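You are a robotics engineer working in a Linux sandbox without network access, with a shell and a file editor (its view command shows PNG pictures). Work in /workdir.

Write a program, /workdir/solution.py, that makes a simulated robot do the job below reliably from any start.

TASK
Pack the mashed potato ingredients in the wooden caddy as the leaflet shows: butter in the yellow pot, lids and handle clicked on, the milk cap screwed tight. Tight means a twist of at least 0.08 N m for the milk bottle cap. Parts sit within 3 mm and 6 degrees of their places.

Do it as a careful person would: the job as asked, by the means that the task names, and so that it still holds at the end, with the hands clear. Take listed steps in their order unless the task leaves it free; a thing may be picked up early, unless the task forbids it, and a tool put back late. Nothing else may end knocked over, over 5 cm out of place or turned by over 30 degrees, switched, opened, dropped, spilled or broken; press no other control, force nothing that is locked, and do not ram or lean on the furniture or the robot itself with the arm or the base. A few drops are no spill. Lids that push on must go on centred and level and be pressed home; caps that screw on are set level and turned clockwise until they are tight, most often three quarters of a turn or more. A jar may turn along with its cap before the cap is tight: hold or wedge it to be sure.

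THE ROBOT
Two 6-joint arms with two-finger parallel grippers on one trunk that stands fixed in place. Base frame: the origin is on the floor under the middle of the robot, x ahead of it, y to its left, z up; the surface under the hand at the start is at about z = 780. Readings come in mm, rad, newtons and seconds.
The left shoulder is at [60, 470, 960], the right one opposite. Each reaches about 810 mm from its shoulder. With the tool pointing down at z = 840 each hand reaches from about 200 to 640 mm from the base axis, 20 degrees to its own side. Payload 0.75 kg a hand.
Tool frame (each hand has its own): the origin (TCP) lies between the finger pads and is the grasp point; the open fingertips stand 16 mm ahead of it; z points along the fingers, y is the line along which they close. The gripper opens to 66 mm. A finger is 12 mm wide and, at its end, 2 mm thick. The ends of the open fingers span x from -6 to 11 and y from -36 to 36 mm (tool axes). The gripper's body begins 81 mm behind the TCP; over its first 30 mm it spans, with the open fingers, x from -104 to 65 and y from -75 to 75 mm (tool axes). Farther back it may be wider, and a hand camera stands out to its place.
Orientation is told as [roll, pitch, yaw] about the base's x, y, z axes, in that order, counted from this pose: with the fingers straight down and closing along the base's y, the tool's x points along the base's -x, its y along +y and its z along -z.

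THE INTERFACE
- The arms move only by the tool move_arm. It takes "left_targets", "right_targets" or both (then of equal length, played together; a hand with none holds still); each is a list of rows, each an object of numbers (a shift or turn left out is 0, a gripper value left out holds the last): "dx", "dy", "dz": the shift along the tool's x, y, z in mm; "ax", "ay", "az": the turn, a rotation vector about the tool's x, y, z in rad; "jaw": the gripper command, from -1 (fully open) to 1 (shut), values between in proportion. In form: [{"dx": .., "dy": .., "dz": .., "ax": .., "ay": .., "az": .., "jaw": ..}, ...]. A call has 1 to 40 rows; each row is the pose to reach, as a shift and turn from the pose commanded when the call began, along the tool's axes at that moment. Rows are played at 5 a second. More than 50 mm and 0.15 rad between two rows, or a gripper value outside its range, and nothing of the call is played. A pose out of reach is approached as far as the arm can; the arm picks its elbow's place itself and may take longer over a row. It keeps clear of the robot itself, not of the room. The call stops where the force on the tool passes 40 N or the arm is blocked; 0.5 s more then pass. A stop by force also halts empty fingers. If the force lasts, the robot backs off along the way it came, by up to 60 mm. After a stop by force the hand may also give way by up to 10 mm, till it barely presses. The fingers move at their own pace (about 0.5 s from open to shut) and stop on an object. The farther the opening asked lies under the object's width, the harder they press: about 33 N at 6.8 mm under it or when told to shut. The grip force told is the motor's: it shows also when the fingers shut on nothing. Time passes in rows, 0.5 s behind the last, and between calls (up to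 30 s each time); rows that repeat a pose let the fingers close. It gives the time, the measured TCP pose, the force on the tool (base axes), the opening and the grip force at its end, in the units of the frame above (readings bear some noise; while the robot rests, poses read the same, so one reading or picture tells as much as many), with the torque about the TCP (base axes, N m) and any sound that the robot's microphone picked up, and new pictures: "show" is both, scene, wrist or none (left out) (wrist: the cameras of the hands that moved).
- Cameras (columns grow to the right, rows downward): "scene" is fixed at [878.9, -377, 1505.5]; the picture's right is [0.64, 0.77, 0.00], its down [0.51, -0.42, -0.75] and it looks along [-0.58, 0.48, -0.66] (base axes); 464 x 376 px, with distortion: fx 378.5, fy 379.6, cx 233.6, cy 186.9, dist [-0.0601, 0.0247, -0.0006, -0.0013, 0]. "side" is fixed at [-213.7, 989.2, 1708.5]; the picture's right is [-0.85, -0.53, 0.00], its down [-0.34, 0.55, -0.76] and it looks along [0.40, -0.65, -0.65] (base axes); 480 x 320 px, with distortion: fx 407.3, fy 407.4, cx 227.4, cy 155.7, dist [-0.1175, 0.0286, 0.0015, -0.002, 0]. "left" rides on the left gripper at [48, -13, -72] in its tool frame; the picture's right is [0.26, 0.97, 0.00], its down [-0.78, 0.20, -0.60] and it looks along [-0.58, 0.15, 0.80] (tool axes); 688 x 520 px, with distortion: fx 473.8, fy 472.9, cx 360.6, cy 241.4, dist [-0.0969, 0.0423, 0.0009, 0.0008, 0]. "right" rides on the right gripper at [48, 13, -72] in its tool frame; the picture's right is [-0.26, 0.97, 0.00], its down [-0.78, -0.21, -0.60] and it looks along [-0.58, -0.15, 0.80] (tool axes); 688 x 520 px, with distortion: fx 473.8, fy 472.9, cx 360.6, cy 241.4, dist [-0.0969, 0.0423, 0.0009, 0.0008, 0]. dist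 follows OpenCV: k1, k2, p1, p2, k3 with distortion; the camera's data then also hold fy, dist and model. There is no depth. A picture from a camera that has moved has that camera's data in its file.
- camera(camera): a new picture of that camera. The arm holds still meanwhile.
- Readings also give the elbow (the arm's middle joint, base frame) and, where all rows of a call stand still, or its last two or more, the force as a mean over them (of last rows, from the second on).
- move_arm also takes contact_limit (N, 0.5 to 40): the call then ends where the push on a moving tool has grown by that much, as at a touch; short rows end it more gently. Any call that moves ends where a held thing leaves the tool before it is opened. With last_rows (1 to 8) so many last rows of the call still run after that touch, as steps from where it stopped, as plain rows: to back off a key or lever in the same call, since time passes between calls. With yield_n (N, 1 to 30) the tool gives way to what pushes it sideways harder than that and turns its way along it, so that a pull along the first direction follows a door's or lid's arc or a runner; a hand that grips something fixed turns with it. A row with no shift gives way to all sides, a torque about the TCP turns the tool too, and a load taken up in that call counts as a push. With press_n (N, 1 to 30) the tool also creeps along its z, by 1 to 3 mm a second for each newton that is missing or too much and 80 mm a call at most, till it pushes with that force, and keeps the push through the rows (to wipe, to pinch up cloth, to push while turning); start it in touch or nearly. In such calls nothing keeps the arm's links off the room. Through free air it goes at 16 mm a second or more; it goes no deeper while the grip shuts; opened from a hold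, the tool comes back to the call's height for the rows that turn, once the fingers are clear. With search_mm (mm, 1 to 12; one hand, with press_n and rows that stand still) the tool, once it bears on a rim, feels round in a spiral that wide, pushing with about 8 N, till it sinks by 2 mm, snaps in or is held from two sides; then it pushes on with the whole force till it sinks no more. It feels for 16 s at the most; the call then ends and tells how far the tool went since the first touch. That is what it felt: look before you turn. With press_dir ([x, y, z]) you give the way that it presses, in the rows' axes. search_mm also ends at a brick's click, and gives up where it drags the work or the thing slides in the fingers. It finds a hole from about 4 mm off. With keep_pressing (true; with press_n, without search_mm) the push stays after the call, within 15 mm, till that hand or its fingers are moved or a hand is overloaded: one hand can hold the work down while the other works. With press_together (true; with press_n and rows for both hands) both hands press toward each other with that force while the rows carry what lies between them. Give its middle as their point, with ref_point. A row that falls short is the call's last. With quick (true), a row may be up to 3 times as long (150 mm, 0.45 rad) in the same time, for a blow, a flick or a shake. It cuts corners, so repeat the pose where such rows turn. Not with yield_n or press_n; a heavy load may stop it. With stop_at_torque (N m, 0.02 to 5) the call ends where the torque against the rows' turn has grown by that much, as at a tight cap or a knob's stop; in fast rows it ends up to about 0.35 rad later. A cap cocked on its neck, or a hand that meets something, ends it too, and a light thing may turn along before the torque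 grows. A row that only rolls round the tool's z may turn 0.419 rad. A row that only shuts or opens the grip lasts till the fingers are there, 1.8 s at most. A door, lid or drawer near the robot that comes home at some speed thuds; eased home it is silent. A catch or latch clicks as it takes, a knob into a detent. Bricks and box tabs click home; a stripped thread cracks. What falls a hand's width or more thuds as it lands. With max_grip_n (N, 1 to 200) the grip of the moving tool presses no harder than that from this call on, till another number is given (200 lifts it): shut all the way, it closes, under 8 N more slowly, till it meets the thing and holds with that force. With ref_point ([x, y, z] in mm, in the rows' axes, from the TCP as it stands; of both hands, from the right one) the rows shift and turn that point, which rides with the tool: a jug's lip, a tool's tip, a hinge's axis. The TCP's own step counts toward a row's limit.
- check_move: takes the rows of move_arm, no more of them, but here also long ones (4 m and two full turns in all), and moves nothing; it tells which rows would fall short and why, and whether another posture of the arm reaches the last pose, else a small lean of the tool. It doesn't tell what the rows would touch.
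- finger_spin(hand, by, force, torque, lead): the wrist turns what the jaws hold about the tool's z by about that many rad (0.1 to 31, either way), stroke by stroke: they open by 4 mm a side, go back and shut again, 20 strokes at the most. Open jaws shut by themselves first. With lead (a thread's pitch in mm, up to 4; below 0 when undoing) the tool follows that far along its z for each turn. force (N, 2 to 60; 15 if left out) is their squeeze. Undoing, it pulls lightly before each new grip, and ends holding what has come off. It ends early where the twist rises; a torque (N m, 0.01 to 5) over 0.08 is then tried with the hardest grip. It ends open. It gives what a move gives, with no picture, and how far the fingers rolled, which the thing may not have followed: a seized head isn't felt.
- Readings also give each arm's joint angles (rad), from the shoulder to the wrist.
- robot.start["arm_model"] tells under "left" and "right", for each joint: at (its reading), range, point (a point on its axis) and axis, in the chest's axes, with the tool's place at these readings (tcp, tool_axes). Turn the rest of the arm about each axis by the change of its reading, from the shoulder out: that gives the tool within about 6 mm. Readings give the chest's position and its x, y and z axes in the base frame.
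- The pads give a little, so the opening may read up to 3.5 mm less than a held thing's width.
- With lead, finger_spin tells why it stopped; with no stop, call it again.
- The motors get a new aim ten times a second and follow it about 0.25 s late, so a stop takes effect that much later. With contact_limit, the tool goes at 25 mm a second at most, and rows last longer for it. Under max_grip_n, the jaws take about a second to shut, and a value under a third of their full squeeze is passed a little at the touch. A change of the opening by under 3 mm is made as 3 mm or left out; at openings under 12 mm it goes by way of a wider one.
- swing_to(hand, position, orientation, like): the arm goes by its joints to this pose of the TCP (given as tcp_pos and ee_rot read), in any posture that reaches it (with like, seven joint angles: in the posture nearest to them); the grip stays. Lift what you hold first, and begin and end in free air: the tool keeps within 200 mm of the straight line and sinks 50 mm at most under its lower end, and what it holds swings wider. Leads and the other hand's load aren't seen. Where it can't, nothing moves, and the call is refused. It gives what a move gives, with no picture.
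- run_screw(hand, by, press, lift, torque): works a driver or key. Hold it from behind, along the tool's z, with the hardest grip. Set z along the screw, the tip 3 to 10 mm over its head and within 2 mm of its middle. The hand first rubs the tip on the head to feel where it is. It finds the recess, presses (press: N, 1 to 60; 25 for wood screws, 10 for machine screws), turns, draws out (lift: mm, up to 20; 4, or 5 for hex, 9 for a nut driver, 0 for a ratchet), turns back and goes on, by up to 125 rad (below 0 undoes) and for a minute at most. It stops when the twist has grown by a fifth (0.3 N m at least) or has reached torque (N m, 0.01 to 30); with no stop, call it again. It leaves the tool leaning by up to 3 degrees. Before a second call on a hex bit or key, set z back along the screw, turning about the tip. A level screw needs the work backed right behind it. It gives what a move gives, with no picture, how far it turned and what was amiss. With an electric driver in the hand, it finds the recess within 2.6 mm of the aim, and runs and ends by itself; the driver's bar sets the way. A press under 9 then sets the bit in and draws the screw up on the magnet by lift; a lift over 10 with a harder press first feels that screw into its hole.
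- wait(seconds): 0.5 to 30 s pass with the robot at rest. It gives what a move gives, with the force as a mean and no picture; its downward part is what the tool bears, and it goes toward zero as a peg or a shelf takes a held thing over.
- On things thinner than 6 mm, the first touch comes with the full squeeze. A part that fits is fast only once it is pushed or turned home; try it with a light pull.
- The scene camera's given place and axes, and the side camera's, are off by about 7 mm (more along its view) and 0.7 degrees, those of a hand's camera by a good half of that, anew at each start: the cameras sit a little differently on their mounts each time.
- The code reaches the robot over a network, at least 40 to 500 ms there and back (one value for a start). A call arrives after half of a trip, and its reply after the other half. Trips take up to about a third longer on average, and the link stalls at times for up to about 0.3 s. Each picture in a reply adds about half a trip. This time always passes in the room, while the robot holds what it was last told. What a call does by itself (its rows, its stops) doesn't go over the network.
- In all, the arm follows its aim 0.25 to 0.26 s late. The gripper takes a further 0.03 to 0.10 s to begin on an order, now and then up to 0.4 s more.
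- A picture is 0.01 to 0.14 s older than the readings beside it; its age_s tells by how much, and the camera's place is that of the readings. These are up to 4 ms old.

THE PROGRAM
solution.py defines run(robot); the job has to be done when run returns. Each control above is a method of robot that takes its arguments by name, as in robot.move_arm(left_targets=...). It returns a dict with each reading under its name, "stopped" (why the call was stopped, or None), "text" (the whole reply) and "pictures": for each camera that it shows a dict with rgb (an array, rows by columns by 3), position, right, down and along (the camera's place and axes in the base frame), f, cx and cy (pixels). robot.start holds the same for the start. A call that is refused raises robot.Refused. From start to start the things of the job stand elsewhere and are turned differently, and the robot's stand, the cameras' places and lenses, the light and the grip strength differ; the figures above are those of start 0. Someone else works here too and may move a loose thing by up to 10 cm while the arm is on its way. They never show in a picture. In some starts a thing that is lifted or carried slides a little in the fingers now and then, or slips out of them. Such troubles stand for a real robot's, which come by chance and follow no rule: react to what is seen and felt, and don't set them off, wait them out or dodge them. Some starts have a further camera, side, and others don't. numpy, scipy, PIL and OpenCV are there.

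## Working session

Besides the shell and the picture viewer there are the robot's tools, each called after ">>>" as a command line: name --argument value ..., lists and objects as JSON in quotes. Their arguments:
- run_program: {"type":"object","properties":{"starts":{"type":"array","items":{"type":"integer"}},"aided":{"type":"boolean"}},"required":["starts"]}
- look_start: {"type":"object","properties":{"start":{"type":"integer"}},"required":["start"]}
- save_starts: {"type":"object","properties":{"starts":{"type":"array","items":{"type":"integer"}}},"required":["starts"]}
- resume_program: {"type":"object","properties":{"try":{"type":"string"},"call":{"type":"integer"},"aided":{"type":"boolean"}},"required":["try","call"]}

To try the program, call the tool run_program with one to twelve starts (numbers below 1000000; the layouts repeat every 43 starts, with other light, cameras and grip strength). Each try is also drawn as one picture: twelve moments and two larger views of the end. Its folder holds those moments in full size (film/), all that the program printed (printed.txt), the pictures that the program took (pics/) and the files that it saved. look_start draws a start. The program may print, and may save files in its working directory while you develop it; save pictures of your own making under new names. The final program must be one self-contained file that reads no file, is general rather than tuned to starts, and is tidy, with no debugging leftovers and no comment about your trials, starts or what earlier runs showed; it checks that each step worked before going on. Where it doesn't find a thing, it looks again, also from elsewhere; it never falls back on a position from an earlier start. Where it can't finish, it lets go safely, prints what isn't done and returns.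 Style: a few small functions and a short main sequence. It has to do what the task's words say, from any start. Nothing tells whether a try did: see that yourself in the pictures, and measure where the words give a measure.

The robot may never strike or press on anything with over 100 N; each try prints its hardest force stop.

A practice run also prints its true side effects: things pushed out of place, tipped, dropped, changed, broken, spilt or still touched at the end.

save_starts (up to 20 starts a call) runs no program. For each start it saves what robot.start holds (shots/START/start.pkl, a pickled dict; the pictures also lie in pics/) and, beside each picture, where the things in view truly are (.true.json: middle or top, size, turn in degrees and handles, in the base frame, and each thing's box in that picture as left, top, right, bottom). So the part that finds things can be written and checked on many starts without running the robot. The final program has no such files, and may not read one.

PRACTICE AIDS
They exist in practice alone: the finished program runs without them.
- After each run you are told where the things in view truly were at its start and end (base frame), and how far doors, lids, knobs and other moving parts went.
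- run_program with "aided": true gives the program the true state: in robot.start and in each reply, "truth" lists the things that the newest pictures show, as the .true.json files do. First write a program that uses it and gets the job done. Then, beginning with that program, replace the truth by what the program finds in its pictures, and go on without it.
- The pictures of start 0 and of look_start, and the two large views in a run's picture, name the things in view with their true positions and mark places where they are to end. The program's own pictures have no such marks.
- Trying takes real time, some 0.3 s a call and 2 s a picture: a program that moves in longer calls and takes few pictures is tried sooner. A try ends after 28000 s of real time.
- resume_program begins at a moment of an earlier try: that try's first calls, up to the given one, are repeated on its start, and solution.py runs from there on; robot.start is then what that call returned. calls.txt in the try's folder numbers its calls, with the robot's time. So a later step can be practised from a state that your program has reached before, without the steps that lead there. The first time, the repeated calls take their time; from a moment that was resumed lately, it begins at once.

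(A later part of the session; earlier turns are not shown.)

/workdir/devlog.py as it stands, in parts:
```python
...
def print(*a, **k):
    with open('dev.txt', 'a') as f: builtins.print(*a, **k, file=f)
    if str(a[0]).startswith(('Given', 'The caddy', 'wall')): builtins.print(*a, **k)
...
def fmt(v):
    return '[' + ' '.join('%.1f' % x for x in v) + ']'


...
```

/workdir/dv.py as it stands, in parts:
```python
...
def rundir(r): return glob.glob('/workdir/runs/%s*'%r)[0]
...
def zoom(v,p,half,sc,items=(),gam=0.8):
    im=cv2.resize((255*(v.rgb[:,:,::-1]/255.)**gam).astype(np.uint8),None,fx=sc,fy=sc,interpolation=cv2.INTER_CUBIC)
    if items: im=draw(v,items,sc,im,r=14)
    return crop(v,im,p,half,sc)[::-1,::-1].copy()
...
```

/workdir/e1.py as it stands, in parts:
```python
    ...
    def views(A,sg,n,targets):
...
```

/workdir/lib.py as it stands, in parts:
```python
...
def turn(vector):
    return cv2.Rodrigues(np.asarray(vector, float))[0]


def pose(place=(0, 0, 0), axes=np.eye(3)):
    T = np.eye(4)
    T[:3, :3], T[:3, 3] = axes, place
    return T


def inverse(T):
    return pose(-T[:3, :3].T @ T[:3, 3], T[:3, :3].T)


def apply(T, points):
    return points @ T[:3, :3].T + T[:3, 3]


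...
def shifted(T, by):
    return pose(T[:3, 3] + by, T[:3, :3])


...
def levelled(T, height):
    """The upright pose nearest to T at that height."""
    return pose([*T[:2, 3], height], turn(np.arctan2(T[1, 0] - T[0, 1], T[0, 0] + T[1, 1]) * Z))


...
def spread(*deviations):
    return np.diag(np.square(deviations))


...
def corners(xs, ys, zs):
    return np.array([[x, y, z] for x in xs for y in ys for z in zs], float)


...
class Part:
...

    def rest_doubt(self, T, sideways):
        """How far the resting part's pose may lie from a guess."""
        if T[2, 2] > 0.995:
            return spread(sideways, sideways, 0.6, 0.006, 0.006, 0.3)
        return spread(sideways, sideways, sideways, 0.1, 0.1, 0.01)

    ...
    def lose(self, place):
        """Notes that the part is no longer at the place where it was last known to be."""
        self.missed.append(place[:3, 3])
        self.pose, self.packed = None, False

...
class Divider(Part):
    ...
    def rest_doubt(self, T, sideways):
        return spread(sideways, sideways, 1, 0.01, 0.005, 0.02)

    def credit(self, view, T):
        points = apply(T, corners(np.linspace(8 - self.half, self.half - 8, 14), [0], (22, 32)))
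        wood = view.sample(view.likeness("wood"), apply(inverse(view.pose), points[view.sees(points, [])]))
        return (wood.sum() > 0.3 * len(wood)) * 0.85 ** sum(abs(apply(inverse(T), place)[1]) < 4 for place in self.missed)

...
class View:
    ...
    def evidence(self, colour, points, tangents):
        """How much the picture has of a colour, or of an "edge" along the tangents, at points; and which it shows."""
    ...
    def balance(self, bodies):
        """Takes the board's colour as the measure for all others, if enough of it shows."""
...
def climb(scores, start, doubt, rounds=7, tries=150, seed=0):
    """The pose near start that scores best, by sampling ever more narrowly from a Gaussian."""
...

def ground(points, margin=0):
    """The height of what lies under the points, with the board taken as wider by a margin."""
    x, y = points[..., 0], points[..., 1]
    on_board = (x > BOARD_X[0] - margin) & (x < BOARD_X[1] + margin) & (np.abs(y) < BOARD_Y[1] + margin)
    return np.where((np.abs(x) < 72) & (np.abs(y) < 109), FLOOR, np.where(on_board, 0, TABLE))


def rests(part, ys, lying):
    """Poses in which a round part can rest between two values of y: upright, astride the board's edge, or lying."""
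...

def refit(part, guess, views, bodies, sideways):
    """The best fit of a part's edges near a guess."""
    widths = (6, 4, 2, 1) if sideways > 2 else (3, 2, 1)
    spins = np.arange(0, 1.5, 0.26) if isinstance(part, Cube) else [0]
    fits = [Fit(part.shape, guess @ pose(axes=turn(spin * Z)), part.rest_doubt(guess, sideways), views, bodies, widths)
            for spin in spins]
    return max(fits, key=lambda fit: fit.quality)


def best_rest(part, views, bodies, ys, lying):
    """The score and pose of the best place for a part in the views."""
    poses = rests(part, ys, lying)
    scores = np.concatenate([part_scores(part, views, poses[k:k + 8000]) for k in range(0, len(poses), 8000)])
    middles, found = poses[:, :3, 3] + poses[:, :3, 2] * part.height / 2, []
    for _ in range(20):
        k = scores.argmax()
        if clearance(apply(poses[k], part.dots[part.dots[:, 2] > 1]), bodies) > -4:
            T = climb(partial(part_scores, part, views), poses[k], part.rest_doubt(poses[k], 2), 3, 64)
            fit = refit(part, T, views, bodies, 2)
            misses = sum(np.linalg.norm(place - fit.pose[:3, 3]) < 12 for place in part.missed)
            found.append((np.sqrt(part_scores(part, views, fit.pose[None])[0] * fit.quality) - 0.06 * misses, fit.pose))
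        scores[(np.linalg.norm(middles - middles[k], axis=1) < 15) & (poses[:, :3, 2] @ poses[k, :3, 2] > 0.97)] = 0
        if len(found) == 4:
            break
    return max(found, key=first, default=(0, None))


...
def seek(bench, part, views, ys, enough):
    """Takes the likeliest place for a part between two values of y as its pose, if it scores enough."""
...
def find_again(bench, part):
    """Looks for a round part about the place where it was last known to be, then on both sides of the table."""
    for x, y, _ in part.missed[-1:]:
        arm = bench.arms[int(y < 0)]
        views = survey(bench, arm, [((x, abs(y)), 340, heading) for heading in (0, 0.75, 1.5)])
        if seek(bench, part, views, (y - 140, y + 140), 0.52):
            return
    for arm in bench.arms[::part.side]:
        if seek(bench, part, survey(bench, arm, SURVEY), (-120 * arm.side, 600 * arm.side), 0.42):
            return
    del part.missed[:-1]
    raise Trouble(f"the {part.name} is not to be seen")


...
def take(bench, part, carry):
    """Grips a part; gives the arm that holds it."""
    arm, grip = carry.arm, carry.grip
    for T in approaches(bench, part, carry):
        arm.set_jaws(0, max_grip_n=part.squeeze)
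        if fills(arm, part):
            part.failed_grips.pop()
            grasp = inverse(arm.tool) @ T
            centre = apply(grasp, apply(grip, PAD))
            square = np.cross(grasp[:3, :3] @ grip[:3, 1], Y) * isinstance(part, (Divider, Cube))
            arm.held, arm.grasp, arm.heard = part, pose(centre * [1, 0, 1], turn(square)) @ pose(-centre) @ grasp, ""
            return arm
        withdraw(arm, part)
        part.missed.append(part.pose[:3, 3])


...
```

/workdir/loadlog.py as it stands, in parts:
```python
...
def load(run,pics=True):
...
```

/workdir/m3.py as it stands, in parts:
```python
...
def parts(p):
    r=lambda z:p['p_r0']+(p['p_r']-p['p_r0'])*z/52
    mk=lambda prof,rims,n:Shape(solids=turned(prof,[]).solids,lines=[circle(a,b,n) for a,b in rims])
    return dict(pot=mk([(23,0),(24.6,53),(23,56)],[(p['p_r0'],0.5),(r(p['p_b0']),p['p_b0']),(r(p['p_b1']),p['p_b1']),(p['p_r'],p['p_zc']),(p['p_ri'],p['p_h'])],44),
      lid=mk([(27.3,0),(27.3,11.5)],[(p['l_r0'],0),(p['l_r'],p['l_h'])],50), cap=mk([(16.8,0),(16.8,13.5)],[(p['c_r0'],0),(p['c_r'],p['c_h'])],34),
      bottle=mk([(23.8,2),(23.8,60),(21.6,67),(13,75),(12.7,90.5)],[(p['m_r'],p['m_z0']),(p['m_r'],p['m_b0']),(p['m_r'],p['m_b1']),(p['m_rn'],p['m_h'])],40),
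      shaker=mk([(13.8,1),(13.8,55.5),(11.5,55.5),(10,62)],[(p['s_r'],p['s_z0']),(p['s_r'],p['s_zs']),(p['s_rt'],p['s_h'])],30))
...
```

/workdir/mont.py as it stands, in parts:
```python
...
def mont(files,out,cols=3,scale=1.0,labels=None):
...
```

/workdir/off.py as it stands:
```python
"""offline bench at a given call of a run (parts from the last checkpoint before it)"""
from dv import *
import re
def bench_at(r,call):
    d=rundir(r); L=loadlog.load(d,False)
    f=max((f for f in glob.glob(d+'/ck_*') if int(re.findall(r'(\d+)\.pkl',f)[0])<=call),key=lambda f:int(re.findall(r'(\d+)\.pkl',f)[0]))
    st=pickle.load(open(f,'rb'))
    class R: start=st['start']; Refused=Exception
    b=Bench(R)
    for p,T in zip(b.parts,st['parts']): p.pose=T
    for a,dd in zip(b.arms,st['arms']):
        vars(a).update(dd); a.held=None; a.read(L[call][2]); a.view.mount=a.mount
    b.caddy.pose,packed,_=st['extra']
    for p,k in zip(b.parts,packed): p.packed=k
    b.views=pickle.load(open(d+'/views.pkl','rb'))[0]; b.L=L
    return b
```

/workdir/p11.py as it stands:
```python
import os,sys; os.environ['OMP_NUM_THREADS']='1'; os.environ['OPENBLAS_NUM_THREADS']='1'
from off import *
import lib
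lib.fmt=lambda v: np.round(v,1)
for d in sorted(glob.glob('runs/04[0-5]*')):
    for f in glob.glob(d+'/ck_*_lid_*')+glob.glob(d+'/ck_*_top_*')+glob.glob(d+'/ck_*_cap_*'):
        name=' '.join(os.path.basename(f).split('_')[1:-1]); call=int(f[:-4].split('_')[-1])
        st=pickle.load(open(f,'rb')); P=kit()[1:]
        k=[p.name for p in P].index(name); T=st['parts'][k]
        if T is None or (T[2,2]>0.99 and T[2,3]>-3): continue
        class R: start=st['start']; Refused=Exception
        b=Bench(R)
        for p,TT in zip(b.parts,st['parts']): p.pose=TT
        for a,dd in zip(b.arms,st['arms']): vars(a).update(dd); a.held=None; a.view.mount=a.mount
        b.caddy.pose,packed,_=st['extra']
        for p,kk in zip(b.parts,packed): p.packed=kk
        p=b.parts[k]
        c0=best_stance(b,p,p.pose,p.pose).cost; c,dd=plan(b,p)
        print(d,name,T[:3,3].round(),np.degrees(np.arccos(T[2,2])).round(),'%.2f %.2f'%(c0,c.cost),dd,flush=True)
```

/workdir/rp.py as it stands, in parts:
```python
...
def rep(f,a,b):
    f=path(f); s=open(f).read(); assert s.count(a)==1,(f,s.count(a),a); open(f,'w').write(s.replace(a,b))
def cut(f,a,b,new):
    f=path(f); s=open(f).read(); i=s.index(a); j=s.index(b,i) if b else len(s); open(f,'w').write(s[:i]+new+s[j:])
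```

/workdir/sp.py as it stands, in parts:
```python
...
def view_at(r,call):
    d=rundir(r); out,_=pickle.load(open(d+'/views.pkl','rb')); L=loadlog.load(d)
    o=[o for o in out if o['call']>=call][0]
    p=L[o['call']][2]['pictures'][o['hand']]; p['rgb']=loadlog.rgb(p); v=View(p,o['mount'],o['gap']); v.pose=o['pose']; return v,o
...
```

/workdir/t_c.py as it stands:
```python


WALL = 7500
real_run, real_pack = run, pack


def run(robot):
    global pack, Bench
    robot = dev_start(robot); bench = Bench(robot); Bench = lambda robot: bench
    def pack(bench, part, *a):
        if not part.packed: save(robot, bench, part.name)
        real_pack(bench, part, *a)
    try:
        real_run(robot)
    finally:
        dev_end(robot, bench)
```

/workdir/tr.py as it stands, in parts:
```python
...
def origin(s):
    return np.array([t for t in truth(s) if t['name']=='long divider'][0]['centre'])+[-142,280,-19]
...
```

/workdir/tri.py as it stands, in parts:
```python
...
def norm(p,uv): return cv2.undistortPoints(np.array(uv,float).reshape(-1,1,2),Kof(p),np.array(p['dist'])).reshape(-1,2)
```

```bash
cd /workdir; cat dv.py sp.py s2.py mont.py; for s in 77 49 45 59 64; do echo == $s; grep -A1 'DROP' runs/051_start$s/dev.txt | cut -c1-900; ls runs/051_start$s | tr '\n' ' '; done
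```

```text
import pickle, glob, numpy as np, cv2
from lib import *
import loadlog
from mont import mont
np.set_printoptions(suppress=True,precision=2,linewidth=170)
def rundir(r): return glob.glob('/workdir/runs/%s*'%r)[0]
def draw(v,items,sc=2,im=None,hide=True,bodies=(),r=11):
    if im is None: im=cv2.resize((255*(v.rgb[:,:,::-1]/255.)**0.75).astype(np.uint8),None,fx=sc,fy=sc,interpolation=cv2.INTER_CUBIC)
    for it in items:
        shape,T=it[:2]; col=it[2] if len(it)>2 else (0,255,0)
        E=shape.edges(apply(inverse(T),v.pose[:3,3])); P=apply(T,E[:,:3])
        P=P[v.sees(P,[(shape,T)]+list(bodies))] if hide else P[v.frames(apply(inverse(v.pose),P))]
        for u in (v.pixels(apply(inverse(v.pose),P))+.5)*sc-.5:
            cv2.circle(im,tuple((u*16).round().astype(int)),r,col,-1,cv2.LINE_AA,4)
    return im
def crop(v,im,p,half,sc=2):
    u=((v.pixels(apply(inverse(v.pose),np.array([p],float)))[0]+.5)*sc).astype(int)
    im=cv2.copyMakeBorder(im,*[half+2000]*4,cv2.BORDER_CONSTANT)
    u=np.clip(u,-1990,3000)+2000
    return im[u[1]:u[1]+2*half,u[0]:u[0]+2*half]
def ray(v,uv):
    K=np.array([[v.focal[0],0,v.centre[0]],[0,v.focal[1],v.centre[1]],[0,0,1]])
    x=cv2.undistortPoints(np.array(uv,float).reshape(1,1,2),K,v.lens)[0,0]
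    return v.pose[:3,3],v.pose[:3,:3]@unit(np.array([*x,1]))
def onplane(v,uv,axis,val):
    o,d=ray(v,uv); return o+d*(val-o[axis])/d[axis]
def tri(obs):
    A=0;b=0
    for v,uv in obs:
        o,d=ray(v,uv); M=np.eye(3)-np.outer(d,d); A=A+M; b=b+M@o
    return np.linalg.solve(A,b)
def views(r):
    d=rundir(r); out,_=pickle.load(open(d+'/views.pkl','rb')); L=loadlog.load(d); V=[]
    for o in out:
        p=L[o['call']][2]['pictures'][o['hand']]; p['rgb']=loadlog.rgb(p); v=View(p,o['mount'],o['gap']); v.pose=o['pose']; v.info=o; v.file=p['file']; V.append(v)
    return V
def ortho(v,T,xr,yr,sc=4,step=10,gam=0.6):
    """rectify the picture on the plane z=0 of frame T, with a labelled grid"""
    xs=np.arange(xr[0],xr[1],1/sc); ys=np.arange(yr[1],yr[0],-1/sc)
    G=np.stack([*np.meshgrid(xs,ys),np.zeros((len(ys),len(xs)))],-1)
    uv=v.pixels(apply(inverse(v.pose)@T,G)).astype(np.float32)
    im=(255*(cv2.remap(v.rgb[:,:,::-1].copy(),uv,None,cv2.INTER_CUBIC)/255.)**gam).astype(np.uint8); o=im.copy()
    for x in range(int(np.ceil(xr[0]/step))*step,xr[1],step):
        u=int((x-xr[0])*sc); cv2.line(o,(u,0),(u,len(ys)),(255,255,0),1)
    for y in range(int(np.ceil(yr[0]/step))*step,yr[1],step):
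        u=int((yr[1]-y)*sc); cv2.line(o,(0,u),(len(xs),u),(255,255,0),1)
    im=cv2.addWeighted(im,.75,o,.25,0)
    for x in range(int(np.ceil(xr[0]/step))*step,xr[1],step): cv2.putText(im,str(x),(int((x-xr[0])*sc)-10,len(ys)-4),0,.38,(0,255,255),1)
    for y in range(int(np.ceil(yr[0]/step))*step,yr[1],step): cv2.putText(im,str(y),(1,int((yr[1]-y)*sc)+4),0,.38,(0,255,255),1)
    return im
def stack(v,p,half,sc):
    """crop around a world point, upright, returns image and mapping"""
    u=v.pixels(apply(inverse(v.pose),np.array([p],float)))[0]
    return u
def zoom(v,p,half,sc,items=(),gam=0.8):
    im=cv2.resize((255*(v.rgb[:,:,::-1]/255.)**gam).astype(np.uint8),None,fx=sc,fy=sc,interpolation=cv2.INTER_CUBIC)
    if items: im=draw(v,items,sc,im,r=14)
    return crop(v,im,p,half,sc)[::-1,::-1].copy()
def pfit(make,p,insts,widths=(4,3,2,1.5,1,1),verbose=True,dof=(0,1)):
    """make(p)->Shape; insts: list of [T,views,bodies]; fits p and the poses' dof"""
    keys=list(p); p=dict(p); p0=dict(p)
    for w in widths:
        n=len(keys); N=n+len(dof)*len(insts); H=np.eye(N)*0.05; g=np.zeros(N); sh=make(p); alt=[make({**p,k:p[k]+.01}) for k in keys]; ms=[]
        for i,(T,vs,bodies) in enumerate(insts):
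            for v in vs:
                eye=apply(inverse(T),v.pose[:3,3]); E=sh.edges(eye); seen=v.sees(apply(T,E[:,:3]),[(sh,T)]+bodies)
                if seen.sum()<5: continue
                own=inverse(v.pose)@T; uv,nr=v.outline(own,E[seen]); off,st=v.steps(uv,nr,int(2+1.8*w))
                mer=np.minimum(st/.1,1)**2*np.exp(-.5*(off/w)**2); k=np.arange(len(uv)),mer.argmax(1); r=off[k]; m=mer[k]; ms.append(m)
                J=np.zeros((len(uv),N))
                for j,s2 in enumerate(alt):
                    E2=s2.edges(eye)
                    if len(E2)==len(E): J[:,j]=((v.pixels(apply(own,E2[seen,:3]))-uv)*nr).sum(1)*100
                for j,d in enumerate(dof):
                    e=1e-2 if d<3 else 1e-4
                    J[:,n+i*len(dof)+j]=((v.pixels(apply(own@from_twist(np.eye(6)[d]*e),E[seen,:3]))-uv)*nr).sum(1)/e
                Wt=J.T*m/(w*w+2*r*r); H+=Wt@J; g+=Wt@r
        x=np.linalg.solve(H+np.eye(N)*.3,g)
        for j,k in enumerate(keys): p[k]+=x[j]
        for i,it in enumerate(insts):
            t=np.zeros(6); t[list(dof)]=x[n+i*len(dof):n+(i+1)*len(dof)]; it[0]=it[0]@from_twist(t)
    sd=np.sqrt(np.diag(np.linalg.inv(H)))
    if verbose: print(' '.join('%s=%.1f(%.1f)'%(k,p[k],sd[j]) for j,k in enumerate(keys)),'q=%.2f'%np.concatenate(ms).mean())
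    return p
import tr
NAMES={'butter pot':'yellow pot','celery leaves pot':'green pot','cream cheese pot':'blue pot','garlic pot':'purple pot','butter cube':'butter','yellow pot lid':'yellow lid','green pot lid':'green lid','blue pot lid':'blue lid','purple pot lid':'purple lid','small milk bottle':'milk bottle','milk bottle cap':'milk cap','salt shaker':'salt','pepper shaker':'pepper'}
def true_parts(s):
    o=tr.origin(s%43); return {NAMES[t['name']]:(np.array(t['centre'])-o,t['tilt'],t['yaw'],t['foot_top_z'][0]-792) for t in tr.truth(s%43) if t['name'] in NAMES}
SETS=[('011_start3',3)]+[('012_start%d'%s,s) for s in(0,4,9,15,16,20,22,27)]+[('009_start6',6),('009_start14',14)]
"""sp.py RUN call part : replay spot"""
from off import *
import sys
def view_at(r,call):
    d=rundir(r); out,_=pickle.load(open(d+'/views.pkl','rb')); L=loadlog.load(d)
    o=[o for o in out if o['call']>=call][0]
    p=L[o['call']][2]['pictures'][o['hand']]; p['rgb']=loadlog.rgb(p); v=View(p,o['mount'],o['gap']); v.pose=o['pose']; return v,o
if __name__=='__main__':
    r='041_start52'; b=bench_at(r,94); v,o=view_at(r,94); part=b.parts[0]
    T=o['items'][0][1]
    # recover guess
    for x,y in ((-102,75),(-102,50),(-102,100)):
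        G=pose([x,y,0],turn(np.pi/2*Z))
        print(x,y,np.round((T-G)[:3,3],1))
    G=pose([-102,75,0],turn(np.pi/2*Z))
    doubt = part.rest_doubt(G, 3) + spread(0, 0, 1.5, 0, 0, 0)
    fit=Search(part.shape,G,doubt,[v],b.obstacles(part))
    print(fit.quality,fit.count,np.round((fit.pose-G)[:3,3],1), np.round(to_twist(inverse(G)@fit.pose)*[1,1,1,57,57,57],1))
    ims=[draw(v,[(part.shape,G,(255,0,255))],1,r=12)[::-1,::-1].copy(),draw(v,[(part.shape,fit.pose,(255,0,255))],1,r=12)[::-1,::-1].copy()]
    mont(ims,'v/a.png',2,1,['guess','fit'])
"""s2.py RUN call [call..]: overlays for the views taken at (or just after) these calls; or RUN name:label"""
from dv import *
import sys
d=rundir(sys.argv[1]); out,_=pickle.load(open(d+'/views.pkl','rb')); L=loadlog.load(d); K={p.name:p for p in kit()}
def view(o):
    p=L[o['call']][2]['pictures'][o['hand']]; p['rgb']=loadlog.rgb(p); v=View(p,o['mount'],o['gap']); v.pose=o['pose']; return v
sel=[]
for a in sys.argv[2:]:
    if a.lstrip('-').isdigit(): sel.append(out[int(a)] if int(a)<0 else [o for o in out if o['call']>=int(a)][0])
    else: sel+=[o for o in out if any(n==a for n,T in o['items'])]
ims=[]; sc=2 if len(sel)==1 else 1
for o in sel[:9]:
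    items=[(K[n].shape,T,(255,0,255) if n!='caddy' else (0,255,0)) for n,T in o['items']]
    ims.append(draw(view(o),items,sc,r=9 if sc==2 else 12)[::-1,::-1].copy())
mont(ims,'v/a.png',min(len(ims),2 if len(ims)<5 else 3),1 if len(ims)<5 else .67,[o['call'] for o in sel])
print(len(sel))
import sys, cv2, numpy as np
def mont(files,out,cols=3,scale=1.0,labels=None):
    ims=[cv2.imread(f) if isinstance(f,str) else f for f in files]
    h=max(i.shape[0] for i in ims); w=max(i.shape[1] for i in ims)
    rows=(len(ims)+cols-1)//cols
    M=np.zeros((rows*h,cols*w,3),np.uint8)
    for k,i in enumerate(ims):
        r,c=divmod(k,cols); i=i.copy()
        if labels: cv2.putText(i,str(labels[k]),(5,18),0,0.6,(0,255,255),2)
        M[r*h:r*h+i.shape[0],c*w:c*w+i.shape[1]]=i
    if scale!=1: M=cv2.resize(M,None,fx=scale,fy=scale,interpolation=cv2.INTER_CUBIC if scale>1 else cv2.INTER_AREA)
    cv2.imwrite(out,M)
if __name__=='__main__':
    mont(sys.argv[4:],sys.argv[1],int(sys.argv[2]),float(sys.argv[3]),[f[-22:] for f in sys.argv[4:]])
== 77
DROP long divider 4.882194567991628 0.11182429239573352
   views up to call 85 [{'name': 'long divider', 'centre': [641.0, -229.0, 806.0], 'size': [216.0, 5.0, 38.0], 'yaw': -90.0, 'tilt': 90, 'foot_top_z': [804.0, 809.0]}, {'name': 'short divider', 'centre': [615.0, -230.0, 811.0], 'size': [142.0, 5.0, 38.0], 'yaw': -90.0, 'tilt': 0, 'foot_top_z': [792.0, 830.0]}, {'name': 'short divider', 'centre': [570.0, -230.0, 811.0], 'size': [142.0, 5.0, 38.0], 'yaw': -90.0, 'tilt': 0, 'foot_top_z': [792.0, 830.0]}]
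--
DROP left short divider -2.961242527310983 -0.052911690307572645
   views up to call 107 [{'name': 'long divider', 'centre': [641.0, -229.0, 806.0], 'size': [216.0, 5.0, 38.0], 'yaw': -90.0, 'tilt': 90, 'foot_top_z': [804.0, 809.0]}, {'name': 'short divider', 'centre': [615.0, -230.0, 811.0], 'size': [142.0, 5.0, 38.0], 'yaw': -90.0, 'tilt': 0, 'foot_top_z': [792.0, 830.0]}, {'name': 'short divider', 'centre': [549.0, -229.0, 802.0], 'size': [142.0, 5.0, 38.0], 'yaw': -90.0, 'tilt': 113, 'foot_top_z': [792.0, 811.0]}]
calls.txt ck_drop_100.pkl ck_drop_78.pkl ck_ready_65.pkl dev.txt film film.png log.pkl pics printed.txt solution.py views.pkl == 49
DROP long divider 7.849988478349195 0.11408892453510147
   views up to call 86 [{'name': 'long divider', 'centre': [533.0, -331.0, 804.0], 'size': [216.0, 5.0, 38.0], 'yaw': -90.0, 'tilt': 58, 'foot_top_z': [792.0, 816.0]}, {'name': 'short divider', 'centre': [514.0, -330.0, 811.0], 'size': [142.0, 5.0, 38.0], 'yaw': -90.0, 'tilt': 6, 'foot_top_z': [792.0, 830.0]}, {'name': 'short divider', 'centre': [470.0, -330.0, 811.0], 'size': [142.0, 5.0, 38.0], 'yaw': -90.0, 'tilt': 0, 'foot_top_z': [792.0, 830.0]}]
--
DROP left short divider -2.8449995204044396 0.12237636995873177
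   views up to call 105 [{'name': 'long divider', 'centre': [533.0, -331.0, 804.0], 'size': [216.0, 5.0, 38.0], 'yaw': -90.0, 'tilt': 58, 'foot_top_z': [792.0, 816.0]}, {'name': 'short divider', 'centre': [514.0, -330.0, 811.0], 'size': [142.0, 5.0, 38.0], 'yaw': -90.0, 'tilt': 6, 'foot_top_z': [792.0, 830.0]}, {'name': 'short divider', 'centre': [453.0, -329.0, 803.0], 'size': [142.0, 5.0, 38.0], 'yaw': -90.0, 'tilt': 116, 'foot_top_z': [792.0, 813.0]}]
calls.txt ck_drop_79.pkl ck_drop_98.pkl ck_ready_65.pkl dev.txt film film.png log.pkl pics printed.txt solution.py views.pkl == 45
DROP long divider 6.501420265888977 -0.10427417766361835
   views up to call 83 [{'name': 'long divider', 'centre': [505.0, -179.0, 823.0], 'size': [216.0, 5.0, 38.0], 'yaw': -90.0, 'tilt': 0, 'foot_top_z': [804.0, 842.0]}, {'name': 'short divider', 'centre': [465.0, -180.0, 811.0], 'size': [142.0, 5.0, 38.0], 'yaw': -90.0, 'tilt': 0, 'foot_top_z': [792.0, 830.0]}, {'name': 'short divider', 'centre': [420.0, -180.0, 811.0], 'size': [142.0, 5.0, 38.0], 'yaw': -90.0, 'tilt': 0, 'foot_top_z': [792.0, 830.0]}]
--
DROP left short divider -3.801442492099903 0.08919456015638727
   views up to call 101 [{'name': 'long divider', 'centre': [505.0, -179.0, 823.0], 'size': [216.0, 5.0, 38.0], 'yaw': -90.0, 'tilt': 0, 'foot_top_z': [804.0, 842.0]}, {'name': 'short divider', 'centre': [465.0, -180.0, 811.0], 'size': [142.0, 5.0, 38.0], 'yaw': -90.0, 'tilt': 0, 'foot_top_z': [792.0, 830.0]}, {'name': 'short divider', 'centre': [397.0, -181.0, 801.0], 'size': [142.0, 5.0, 38.0], 'yaw': -90.0, 'tilt': 111, 'foot_top_z': [792.0, 810.0]}]
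calls.txt ck_drop_76.pkl ck_drop_94.pkl ck_ready_63.pkl dev.txt film film.png log.pkl pics printed.txt solution.py views.pkl == 59
DROP long divider 3.58120216338432 -0.11820833874122189
   views up to call 85 [{'name': 'long divider', 'centre': [586.0, -331.0, 806.0], 'size': [216.0, 5.0, 38.0], 'yaw': -90.0, 'tilt': 90, 'foot_top_z': [804.0, 809.0]}, {'name': 'short divider', 'centre': [564.0, -330.0, 811.0], 'size': [142.0, 5.0, 38.0], 'yaw': -90.0, 'tilt': 3, 'foot_top_z': [792.0, 830.0]}, {'name': 'short divider', 'centre': [520.0, -330.0, 811.0], 'size': [142.0, 5.0, 38.0], 'yaw': -90.0, 'tilt': 0, 'foot_top_z': [792.0, 830.0]}]
--
DROP left short divider -2.1927225942297306 -0.05050373815869369
   views up to call 103 [{'name': 'long divider', 'centre': [586.0, -331.0, 806.0], 'size': [216.0, 5.0, 38.0], 'yaw': -90.0, 'tilt': 90, 'foot_top_z': [804.0, 809.0]}, {'name': 'short divider', 'centre': [564.0, -330.0, 811.0], 'size': [142.0, 5.0, 38.0], 'yaw': -90.0, 'tilt': 3, 'foot_top_z': [792.0, 830.0]}, {'name': 'short divider', 'centre': [499.0, -328.0, 802.0], 'size': [142.0, 5.0, 38.0], 'yaw': -90.0, 'tilt': 113, 'foot_top_z': [792.0, 811.0]}]
calls.txt ck_drop_78.pkl ck_drop_96.pkl ck_ready_65.pkl dev.txt film film.png log.pkl pics printed.txt solution.py views.pkl == 64
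DROP long divider 5.814635351120808 -0.1413547107490609
   views up to call 90 [{'name': 'long divider', 'centre': [440.0, -180.0, 806.0], 'size': [216.0, 5.0, 38.0], 'yaw': -91.0, 'tilt': 90, 'foot_top_z': [804.0, 809.0]}, {'name': 'short divider', 'centre': [415.0, -180.0, 811.0], 'size': [142.0, 5.0, 38.0], 'yaw': -90.0, 'tilt': 0, 'foot_top_z': [792.0, 830.0]}, {'name': 'short divider', 'centre': [370.0, -180.0, 811.0], 'size': [142.0, 5.0, 38.0], 'yaw': -90.0, 'tilt': 0, 'foot_top_z': [792.0, 830.0]}]
--
DROP left short divider 3.830305350857211 -0.10946857556628042
   views up to call 110 [{'name': 'long divider', 'centre': [440.0, -180.0, 806.0], 'size': [216.0, 5.0, 38.0], 'yaw': -91.0, 'tilt': 90, 'foot_top_z': [804.0, 809.0]}, {'name': 'short divider', 'centre': [415.0, -180.0, 811.0], 'size': [142.0, 5.0, 38.0], 'yaw': -90.0, 'tilt': 0, 'foot_top_z': [792.0, 830.0]}, {'name': 'short divider', 'centre': [370.0, -184.0, 811.0], 'size': [142.0, 5.0, 38.0], 'yaw': -90.0, 'tilt': 0, 'foot_top_z': [792.0, 830.0]}]
calls.txt ck_drop_101.pkl ck_drop_83.pkl ck_ready_65.pkl dev.txt film film.png log.pkl pics printed.txt solution.py views.pkl 
```

```bash
cd /workdir && cat > f1.py <<'EOF'
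from sp import *
ims=[];lab=[]
for s in (77,49,59):
    out,_=pickle.load(open(rundir('051_start%d'%s)+'/views.pkl','rb'))
    for o in out[-3:]:
        v,_=view_at('051_start%d'%s,o['call']); ims.append(zoom(v,[85,-280,10],330,2)); lab.append('%d %d'%(s,o['call']))
mont(ims,'v/a.png',3,0.8,lab)
EOF
python3 f1.py
```

```text
(no output)
```

View /workdir/v/a.png

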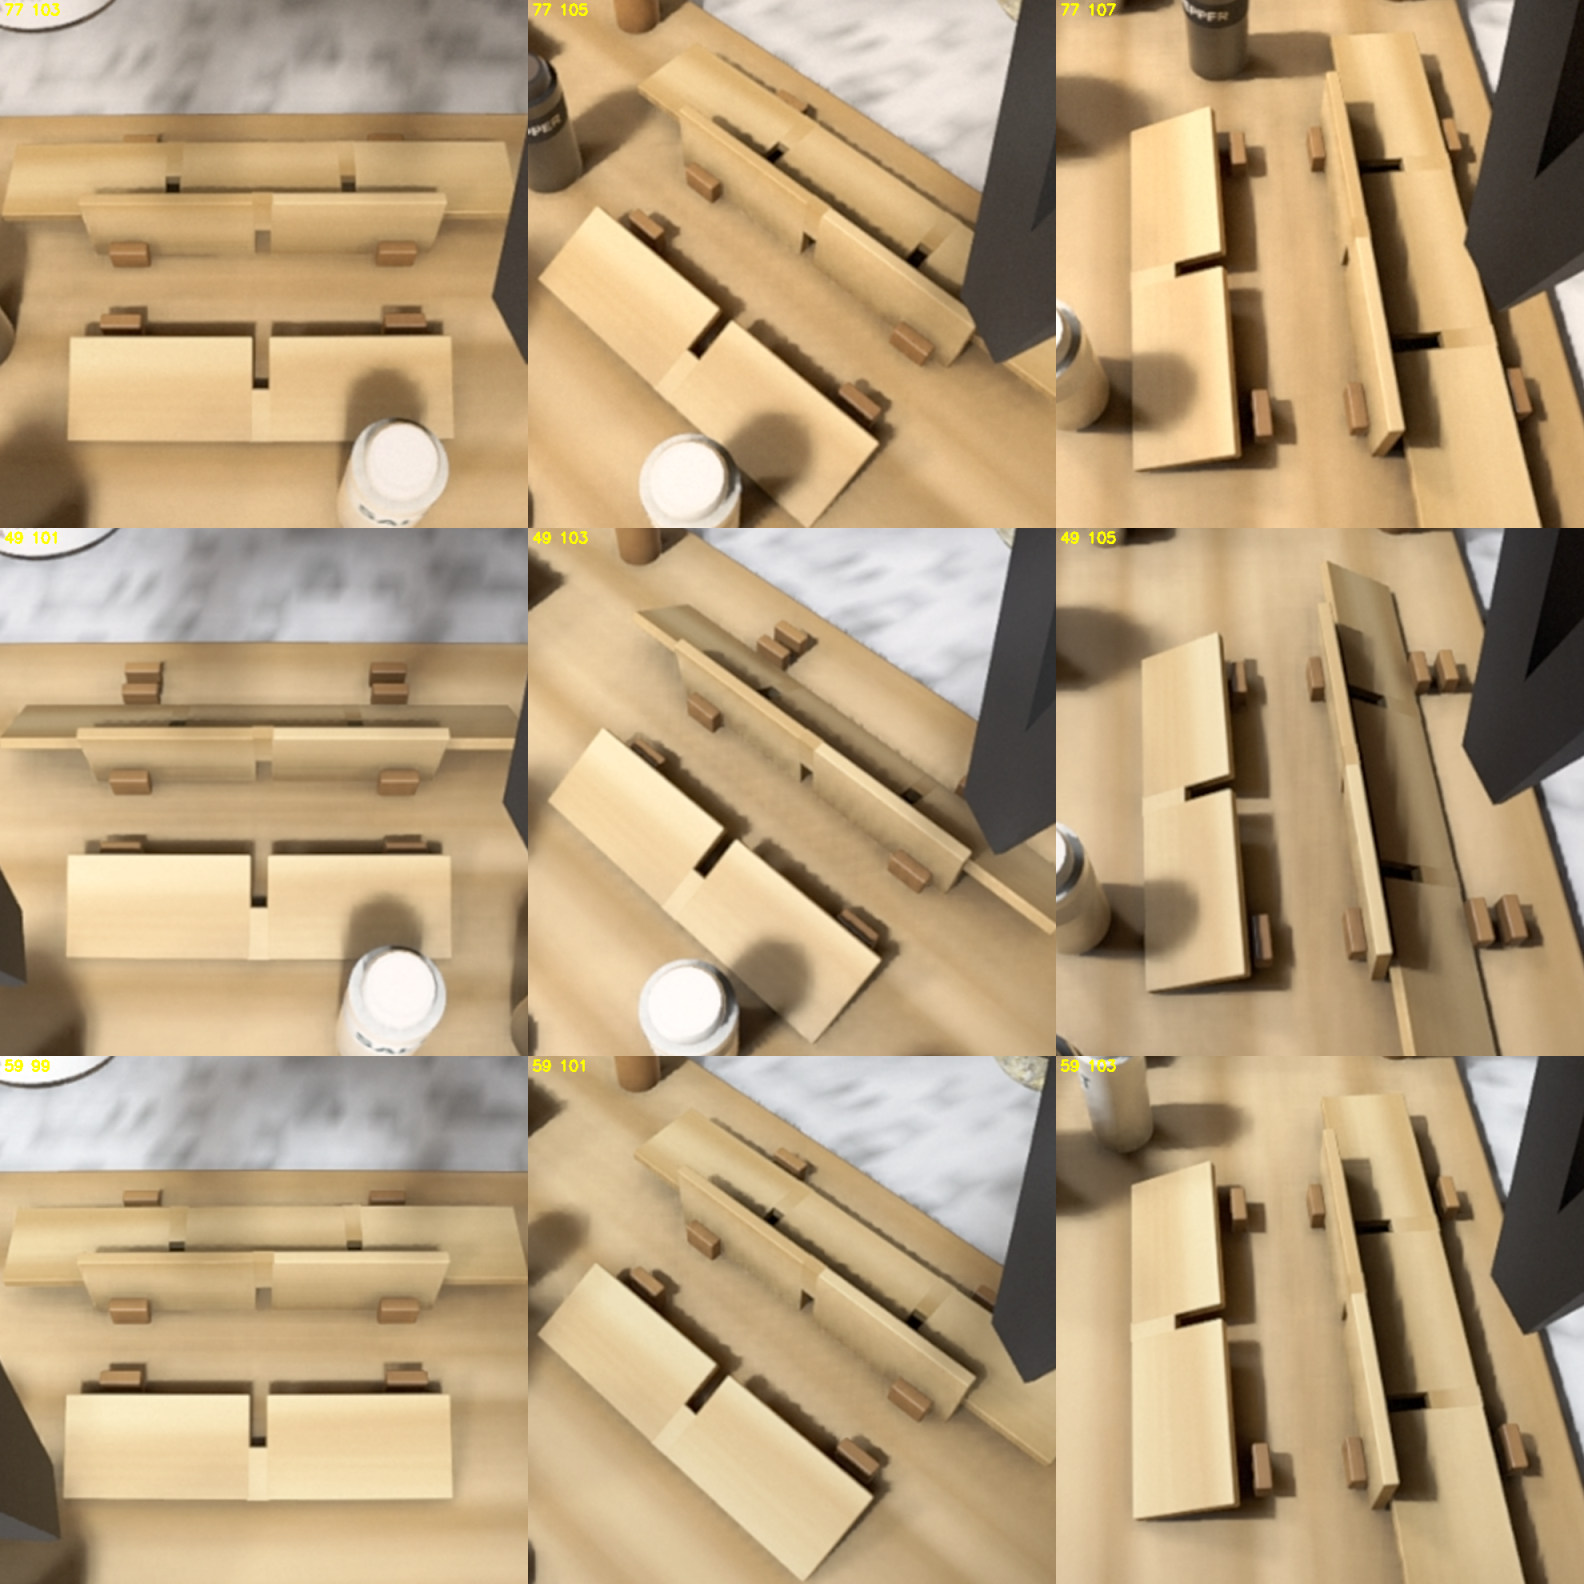

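```bash
cd /workdir && grep -H -i 'stopped:' runs/04[0-6]*/dev.txt runs/04[0-6]*/printed.txt 2>/dev/null | cut -c1-220 | head -40; for f in $(grep -l -i 'left the\|slip' runs/04[0-5]*/dev.txt); do awk '/cost/{p=$0} /stopped:/{print FILENAME, p}' $f; done
```

```text
runs/041_start21/dev.txt:Trying again: the left hand was stopped: stopped in row 8 (left hand): the held thing left the tool; the commanded pose is now the measured one
runs/042_start5/dev.txt:Trying again: the left hand was stopped: stopped in row 8 (left hand): the held thing left the tool; the commanded pose is now the measured one
runs/043_start24/dev.txt:Trying again: the right hand was stopped: stopped in row 6 (right hand): the held thing left the tool; the commanded pose is now the measured one
runs/043_start29/dev.txt:Trying again: the left hand was stopped: stopped in row 3 (left hand): the held thing left the tool; the commanded pose is now the measured one
runs/044_start51/dev.txt:Trying again: the right hand was stopped: stopped in row 5 (right hand): the held thing left the tool; the commanded pose is now the measured one
runs/045_start54/dev.txt:Trying again: the left hand was stopped: stopped in row 9 (left hand): the held thing left the tool; the commanded pose is now the measured one
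runs/045_start60/dev.txt:Trying again: the right hand was stopped: stopped in row 1 (right hand): the held thing left the tool; the commanded pose is now the measured one
runs/046_start34/printed.txt:Trying again: the right hand was stopped: stopped in row 11 (right hand): the held thing left the tool; the commanded pose is now the measured one
runs/041_start21/dev.txt yellow lid left True cost 0.17 tilt 0 t934 call 324
runs/042_start5/dev.txt blue pot left True cost 0.07 tilt 10 t810 call 239
runs/043_start24/dev.txt salt right True cost 0.03 tilt 0 t1541 call 550
runs/043_start29/dev.txt purple lid left True cost 0.21 tilt 0 t1221 call 452
runs/044_start51/dev.txt salt right True cost 0.18 tilt 15 t1395 call 528
runs/045_start54/dev.txt yellow pot left True cost 0.11 tilt 10 t732 call 208
runs/045_start60/dev.txt milk cap right True cost 0.21 tilt 15 t1313 call 473
```

```bash
cd /workdir && cp -r src src_052 && python3 - <<'EOF'
from rp import *
# missed holds poses
rep('b_model.py','self.missed.append(place[:3, 3])','self.missed.append(place)')
rep('b_model.py','sum(abs(apply(inverse(T), place)[1]) < 4 for place in self.missed)','sum(abs((inverse(T) @ place)[1, 3]) < 4 for place in self.missed)')
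rep('i_carry.py','part.missed.append(part.pose[:3, 3])','part.missed.append(part.pose)')
rep('g_survey.py','''    for x, y, _ in part.missed[-1:]:
        arm = bench.arms[int(y < 0)]
''','''    for x, y in (place[:2, 3] for place in part.missed[-1:]):
        arm = bench.arms[int(y < 0)]
''')
rep('g_survey.py','Looks for a round part about','Looks for a part about')
rep('b_model.py','''    def rest_doubt(self, T, sideways):
        return spread(sideways, sideways, 1, 0.01, 0.005, 0.02)
''','''    def rest_doubt(self, T, sideways):
        if T[2, 2] > 0.995:
            return spread(sideways, sideways, 1, 0.01, 0.005, 0.02)
        return spread(sideways, sideways, sideways, 0.08, 0.02, 0.02)
''')
rep('e_find.py','''def ground(points, margin=0):''','''def edge_scores(part, views, poses):
    """The same for a long part, by its edges alone."""
    edges, total, count = part.shape.edges(500 * Y)[::3].astype(np.float32), 0, 0
    for view in views:
        own = (inverse(view.pose) @ poses).astype(np.float32)
        R = own[:, :3, :3].transpose(0, 2, 1)
        values, seen = view.evidence("edge", edges[:, :3] @ R + own[:, None, :3, 3], edges[:, 3:] @ R)
        total, count = total + (values * seen).sum(1), count + seen.sum(1)
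    return total / (count + 0.3 * len(edges))


def ground(points, margin=0):''')
rep('e_find.py','''def refit(part,''','''def falls(part):
    """Poses in which a long part can have come down, with its foot about where it was last known to be."""
    last, found = levelled(part.missed[-1], ground(part.missed[-1][:3, 3])), []
    feet = last @ [pose(by) for by in corners(range(-16, 17, 8), range(-24, 25, 3), (0, 12))]
    for yaw, roll in product(np.linspace(-0.2, 0.2, 11), np.linspace(-2, 2, 21)):
        axes = turn(yaw * Z) @ turn(roll * X)
        found.append(feet @ pose(-(part.dots @ axes[2]).min() * Z, axes))
    return np.vstack(found)


def refit(part,''')
cut('e_find.py','''    poses = rests(part, ys, lying)
''','''    middles, found =''','''    poses, scoring = (rests(part, ys, lying), part_scores) if isinstance(part, Round) else (falls(part), edge_scores)
    score = partial(scoring, part, views)
    scores = np.concatenate([score(poses[k:k + 8000]) for k in range(0, len(poses), 8000)])
''')
cut('e_find.py','''            T = climb(partial(part_scores''','''        scores[(np.linalg''','''            fit = refit(part, climb(score, poses[k], part.rest_doubt(poses[k], 2), 3, 64), views, bodies, 2)
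            misses = sum(np.linalg.norm((place - fit.pose)[:3, 3]) < 12 for place in part.missed)
            found.append((np.sqrt(score(fit.pose[None])[0] * fit.quality) - 0.06 * misses, fit.pose))
            print('      cand', '%.2f %.2f %.2f' % (scores[k], score(fit.pose[None])[0], fit.quality), fmt(apply(fit.pose, part.height / 2 * Z)), fmt(fit.pose[:3, 2]))  # dev
''')
EOF
cat rp.py; sed -n '/^def best_rest/,/^# ---/p' src/e_find.py; ./build.sh t_c.py
cat > f2.py <<'EOF'
from sp import *
import lib,time
lib.fmt=lambda v: np.round(v,1)
ims=[];lab=[]
for s in (77,49,45,59,64):
    r='051_start%d'%s; cks=sorted(int(f[:-4].split('_')[-1]) for f in glob.glob(rundir(r)+'/ck_drop*'))
    T=[eval(l[l.index('['):]) for l in open(rundir(r)+'/dev.txt') if 'views up to' in l]
    o=tr.origin(s%43)+[-0.5,0,0]
    for k,c in enumerate(cks):
        b=bench_at(r,c); part=b.parts[k]
        if k: b.parts[0].pose=found
        out=[o_ for o_ in b.views if o_['call']>c][:3]; V=[view_at(r,o_['call'])[0] for o_ in out]
        for v in V: v.balance([b.caddy.body])
        part.lose(shifted(part.pose,30*Z)); t=time.time()
        ok=seek(b,part,V,(0,0),0.3); found=part.pose
        t_=T[k][2*k]; print(s,part.name,'true',np.array(t_['centre'])-o,t_['tilt'],'found',apply(found,19*Z).round(1),np.degrees(np.arccos(found[2,2])).round(),'%.1fs'%(time.time()-t))
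        ims.append(zoom(V[1],apply(found,19*Z),300,2,[(part.shape,found,(255,0,255))])); lab.append('%d %d'%(s,k))
mont(ims,'v/a.png',4,0.65,lab)
EOF
python3 f2.py
```

```text
def path(f): return '/workdir/src/'+f if not f.startswith(('/','t_')) and f[1]=='_' else f
def rep(f,a,b):
    f=path(f); s=open(f).read(); assert s.count(a)==1,(f,s.count(a),a); open(f,'w').write(s.replace(a,b))
def cut(f,a,b,new):
    f=path(f); s=open(f).read(); i=s.index(a); j=s.index(b,i) if b else len(s); open(f,'w').write(s[:i]+new+s[j:])
def best_rest(part, views, bodies, ys, lying):
    """The score and pose of the best place for a part in the views."""
    poses, scoring = (rests(part, ys, lying), part_scores) if isinstance(part, Round) else (falls(part), edge_scores)
    score = partial(scoring, part, views)
    scores = np.concatenate([score(poses[k:k + 8000]) for k in range(0, len(poses), 8000)])
    middles, found = poses[:, :3, 3] + poses[:, :3, 2] * part.height / 2, []
    for _ in range(20):
        k = scores.argmax()
        if clearance(apply(poses[k], part.dots[part.dots[:, 2] > 1]), bodies) > -4:
            fit = refit(part, climb(score, poses[k], part.rest_doubt(poses[k], 2), 3, 64), views, bodies, 2)
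            misses = sum(np.linalg.norm((place - fit.pose)[:3, 3]) < 12 for place in part.missed)
            found.append((np.sqrt(score(fit.pose[None])[0] * fit.quality) - 0.06 * misses, fit.pose))
            print('      cand', '%.2f %.2f %.2f' % (scores[k], score(fit.pose[None])[0], fit.quality), fmt(apply(fit.pose, part.height / 2 * Z)), fmt(fit.pose[:3, 2]))  # dev
        scores[(np.linalg.norm(middles - middles[k], axis=1) < 15) & (poses[:, :3, 2] @ poses[k, :3, 2] > 0.97)] = 0
        if len(found) == 4:
            break
    return max(found, key=first, default=(0, None))
2143 solution.py
      cand 0.70 0.74 0.52 [ 123.4 -279.    15.6] [-1.  -0.  -0.3]
      cand 0.70 0.68 0.47 [ 143.1 -296.5   22.1] [-0.5  0.   0.9]
      cand 0.68 0.73 0.73 [ 123.4 -279.    14.3] [-1. -0. -0.]
      cand 0.67 0.70 0.42 [ 143.5 -280.4   21. ] [-0.5  0.   0.9]
    seek long divider 0.73 [ 142.3 -279.    14.7   91.2]
77 long divider true [ 123.5 -279.    14. ] 90 found [ 123.3 -279.    14.3] 91.0 3.8s
      cand 0.81 0.78 0.73 [  31.4 -279.3   10.3] [-0.9 -0.  -0.4]
      cand 0.67 0.66 0.48 [  53.  -280.1   15.5] [-0.4  0.   0.9]
      cand 0.62 0.79 0.65 [  31.9 -279.     8.2] [-1.  -0.  -0.2]
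      cand 0.62 0.63 0.47 [  52.9 -261.5   15.4] [-0.4  0.   0.9]
    seek left short divider 0.75 [  49.  -279.2   17.2  111.5]
77 left short divider true [  31.5 -279.    10. ] 113 found [  31.3 -279.3   10.3] 111.0 2.6s
      cand 0.65 0.65 0.60 [ 116.4 -281.    12.6] [-0.9  0.   0.5]
      cand 0.59 0.56 0.31 [ 127.3 -279.1   18. ] [-0.3 -0.   0.9]
      cand 0.59 0.62 0.51 [ 115.  -280.7   11.9] [-0.9 -0.   0.4]
      cand 0.58 0.60 0.39 [ 153.8 -269.3    2.7] [1.  0.  0.1]
    seek long divider 0.63 [ 132.9 -281.2    3.4   61. ]
49 long divider true [ 115.5 -281.    12. ] 58 found [ 116.3 -281.    12.7] 61.0 4.0s
      cand 0.61 0.75 0.71 [  34.9 -278.8   11.3] [-0.9 -0.  -0.4]
      cand 0.60 0.65 0.49 [  57.1 -280.8   14.8] [-0.4 -0.   0.9]
      cand 0.57 0.62 0.51 [  57.4 -290.8   14.6] [-0.4 -0.   0.9]
      cand 0.56 0.75 0.57 [  35.4 -278.5    8.4] [-1.  -0.  -0.2]
    seek left short divider 0.67 [  52.1 -278.8   19.2  114.7]
49 left short divider true [  35.5 -279.    11. ] 116 found [  34.9 -278.8   11.3] 115.0 2.6s
      cand 0.72 0.76 0.76 [ 136.9 -279.5   31.4] [-0.  0.  1.]
      cand 0.61 0.69 0.32 [ 143.7 -275.1   18.3] [-0.1 -0.   1. ]
      cand 0.61 0.62 0.24 [ 156.  -280.6   17.3] [-0.4 -0.1  0.9]
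      cand 0.60 0.62 0.29 [ 133.7 -264.7   12.2] [-0.4  0.   0.9]
    seek long divider 0.76 [ 137.1 -279.5   12.5    0.6]
45 long divider true [ 137.5 -279.    31. ] 0 found [ 136.9 -279.5   31.5] 1.0 3.7s
      cand 0.76 0.77 0.74 [  29.1 -280.8    9.5] [-0.9 -0.  -0.3]
      cand 0.62 0.67 0.44 [  50.7 -282.    13.3] [-0.4  0.   0.9]
      cand 0.62 0.64 0.42 [  50.8 -297.8   13.6] [-0.4 -0.   0.9]
      cand 0.61 0.78 0.69 [  29.4 -280.5    7.9] [-1.  -0.  -0.2]
    seek left short divider 0.76 [  46.9 -280.8   16.   110.1]
45 left short divider true [  29.5 -281.     9. ] 111 found [  29.  -280.8    9.5] 110.0 2.5s
      cand 0.68 0.70 0.52 [ 143.8 -279.4   10.4] [-0.4 -0.   0.9]
      cand 0.68 0.68 0.67 [ 119.3 -280.6   13.9] [-1. -0.  0.]
      cand 0.63 0.68 0.49 [ 143.6 -289.7   10.5] [-0.4  0.   0.9]
      cand 0.62 0.65 0.46 [ 143.4 -264.6   10.5] [-0.4 -0.   0.9]
    seek long divider 0.67 [ 138.2 -280.5   13.8   89.7]
59 long divider true [ 118.5 -281.    14. ] 90 found [ 119.2 -280.6   13.9] 90.0 3.7s
      cand 0.72 0.79 0.74 [  30.9 -278.1    9.8] [-0.9 -0.  -0.4]
      cand 0.62 0.66 0.46 [  52.4 -279.4   14.4] [-0.4  0.   0.9]
      cand 0.57 0.80 0.76 [  30.9 -278.     9.4] [-0.9 -0.  -0.3]
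      cand 0.56 0.61 0.41 [  52.5 -295.2   14.5] [-0.4 -0.   0.9]
    seek left short divider 0.78 [  48.6 -278.    15.9  110.1]
59 left short divider true [  31.5 -278.    10. ] 113 found [  30.8 -278.     9.4] 110.0 2.7s
      cand 0.68 0.71 0.65 [ 123.4 -279.8   13.8] [-1.  0. -0.]
      cand 0.66 0.68 0.40 [ 146.9 -280.5   13.5] [-0.4  0.   0.9]
      cand 0.66 0.71 0.65 [ 123.4 -279.8   13.8] [-1.  0.  0.]
      cand 0.63 0.63 0.34 [ 133.3 -279.9   11.4] [ 1.  -0.  -0.3]
    seek long divider 0.68 [ 142.3 -280.1   13.7   89.6]
64 long divider true [ 122.5 -280.    14. ] 90 found [ 123.3 -279.8   13.8] 90.0 3.7s
      cand 0.66 0.76 0.65 [  52.5 -284.    18.9] [-0. -0.  1.]
      cand 0.60 0.63 0.56 [  58.8 -283.7   21. ] [-0.4  0.   0.9]
      cand 0.56 0.61 0.30 [  68.  -284.5   -0.1] [ 1.  -0.  -0.2]
      cand 0.56 0.73 0.62 [  53.2 -284.    20. ] [-0.1  0.   1. ]
    seek left short divider 0.70 [  52.6 -283.9   -0.     0.5]
64 left short divider true [  52.5 -284.    19. ] 0 found [  52.5 -284.    19. ] 0.0 2.5s
```

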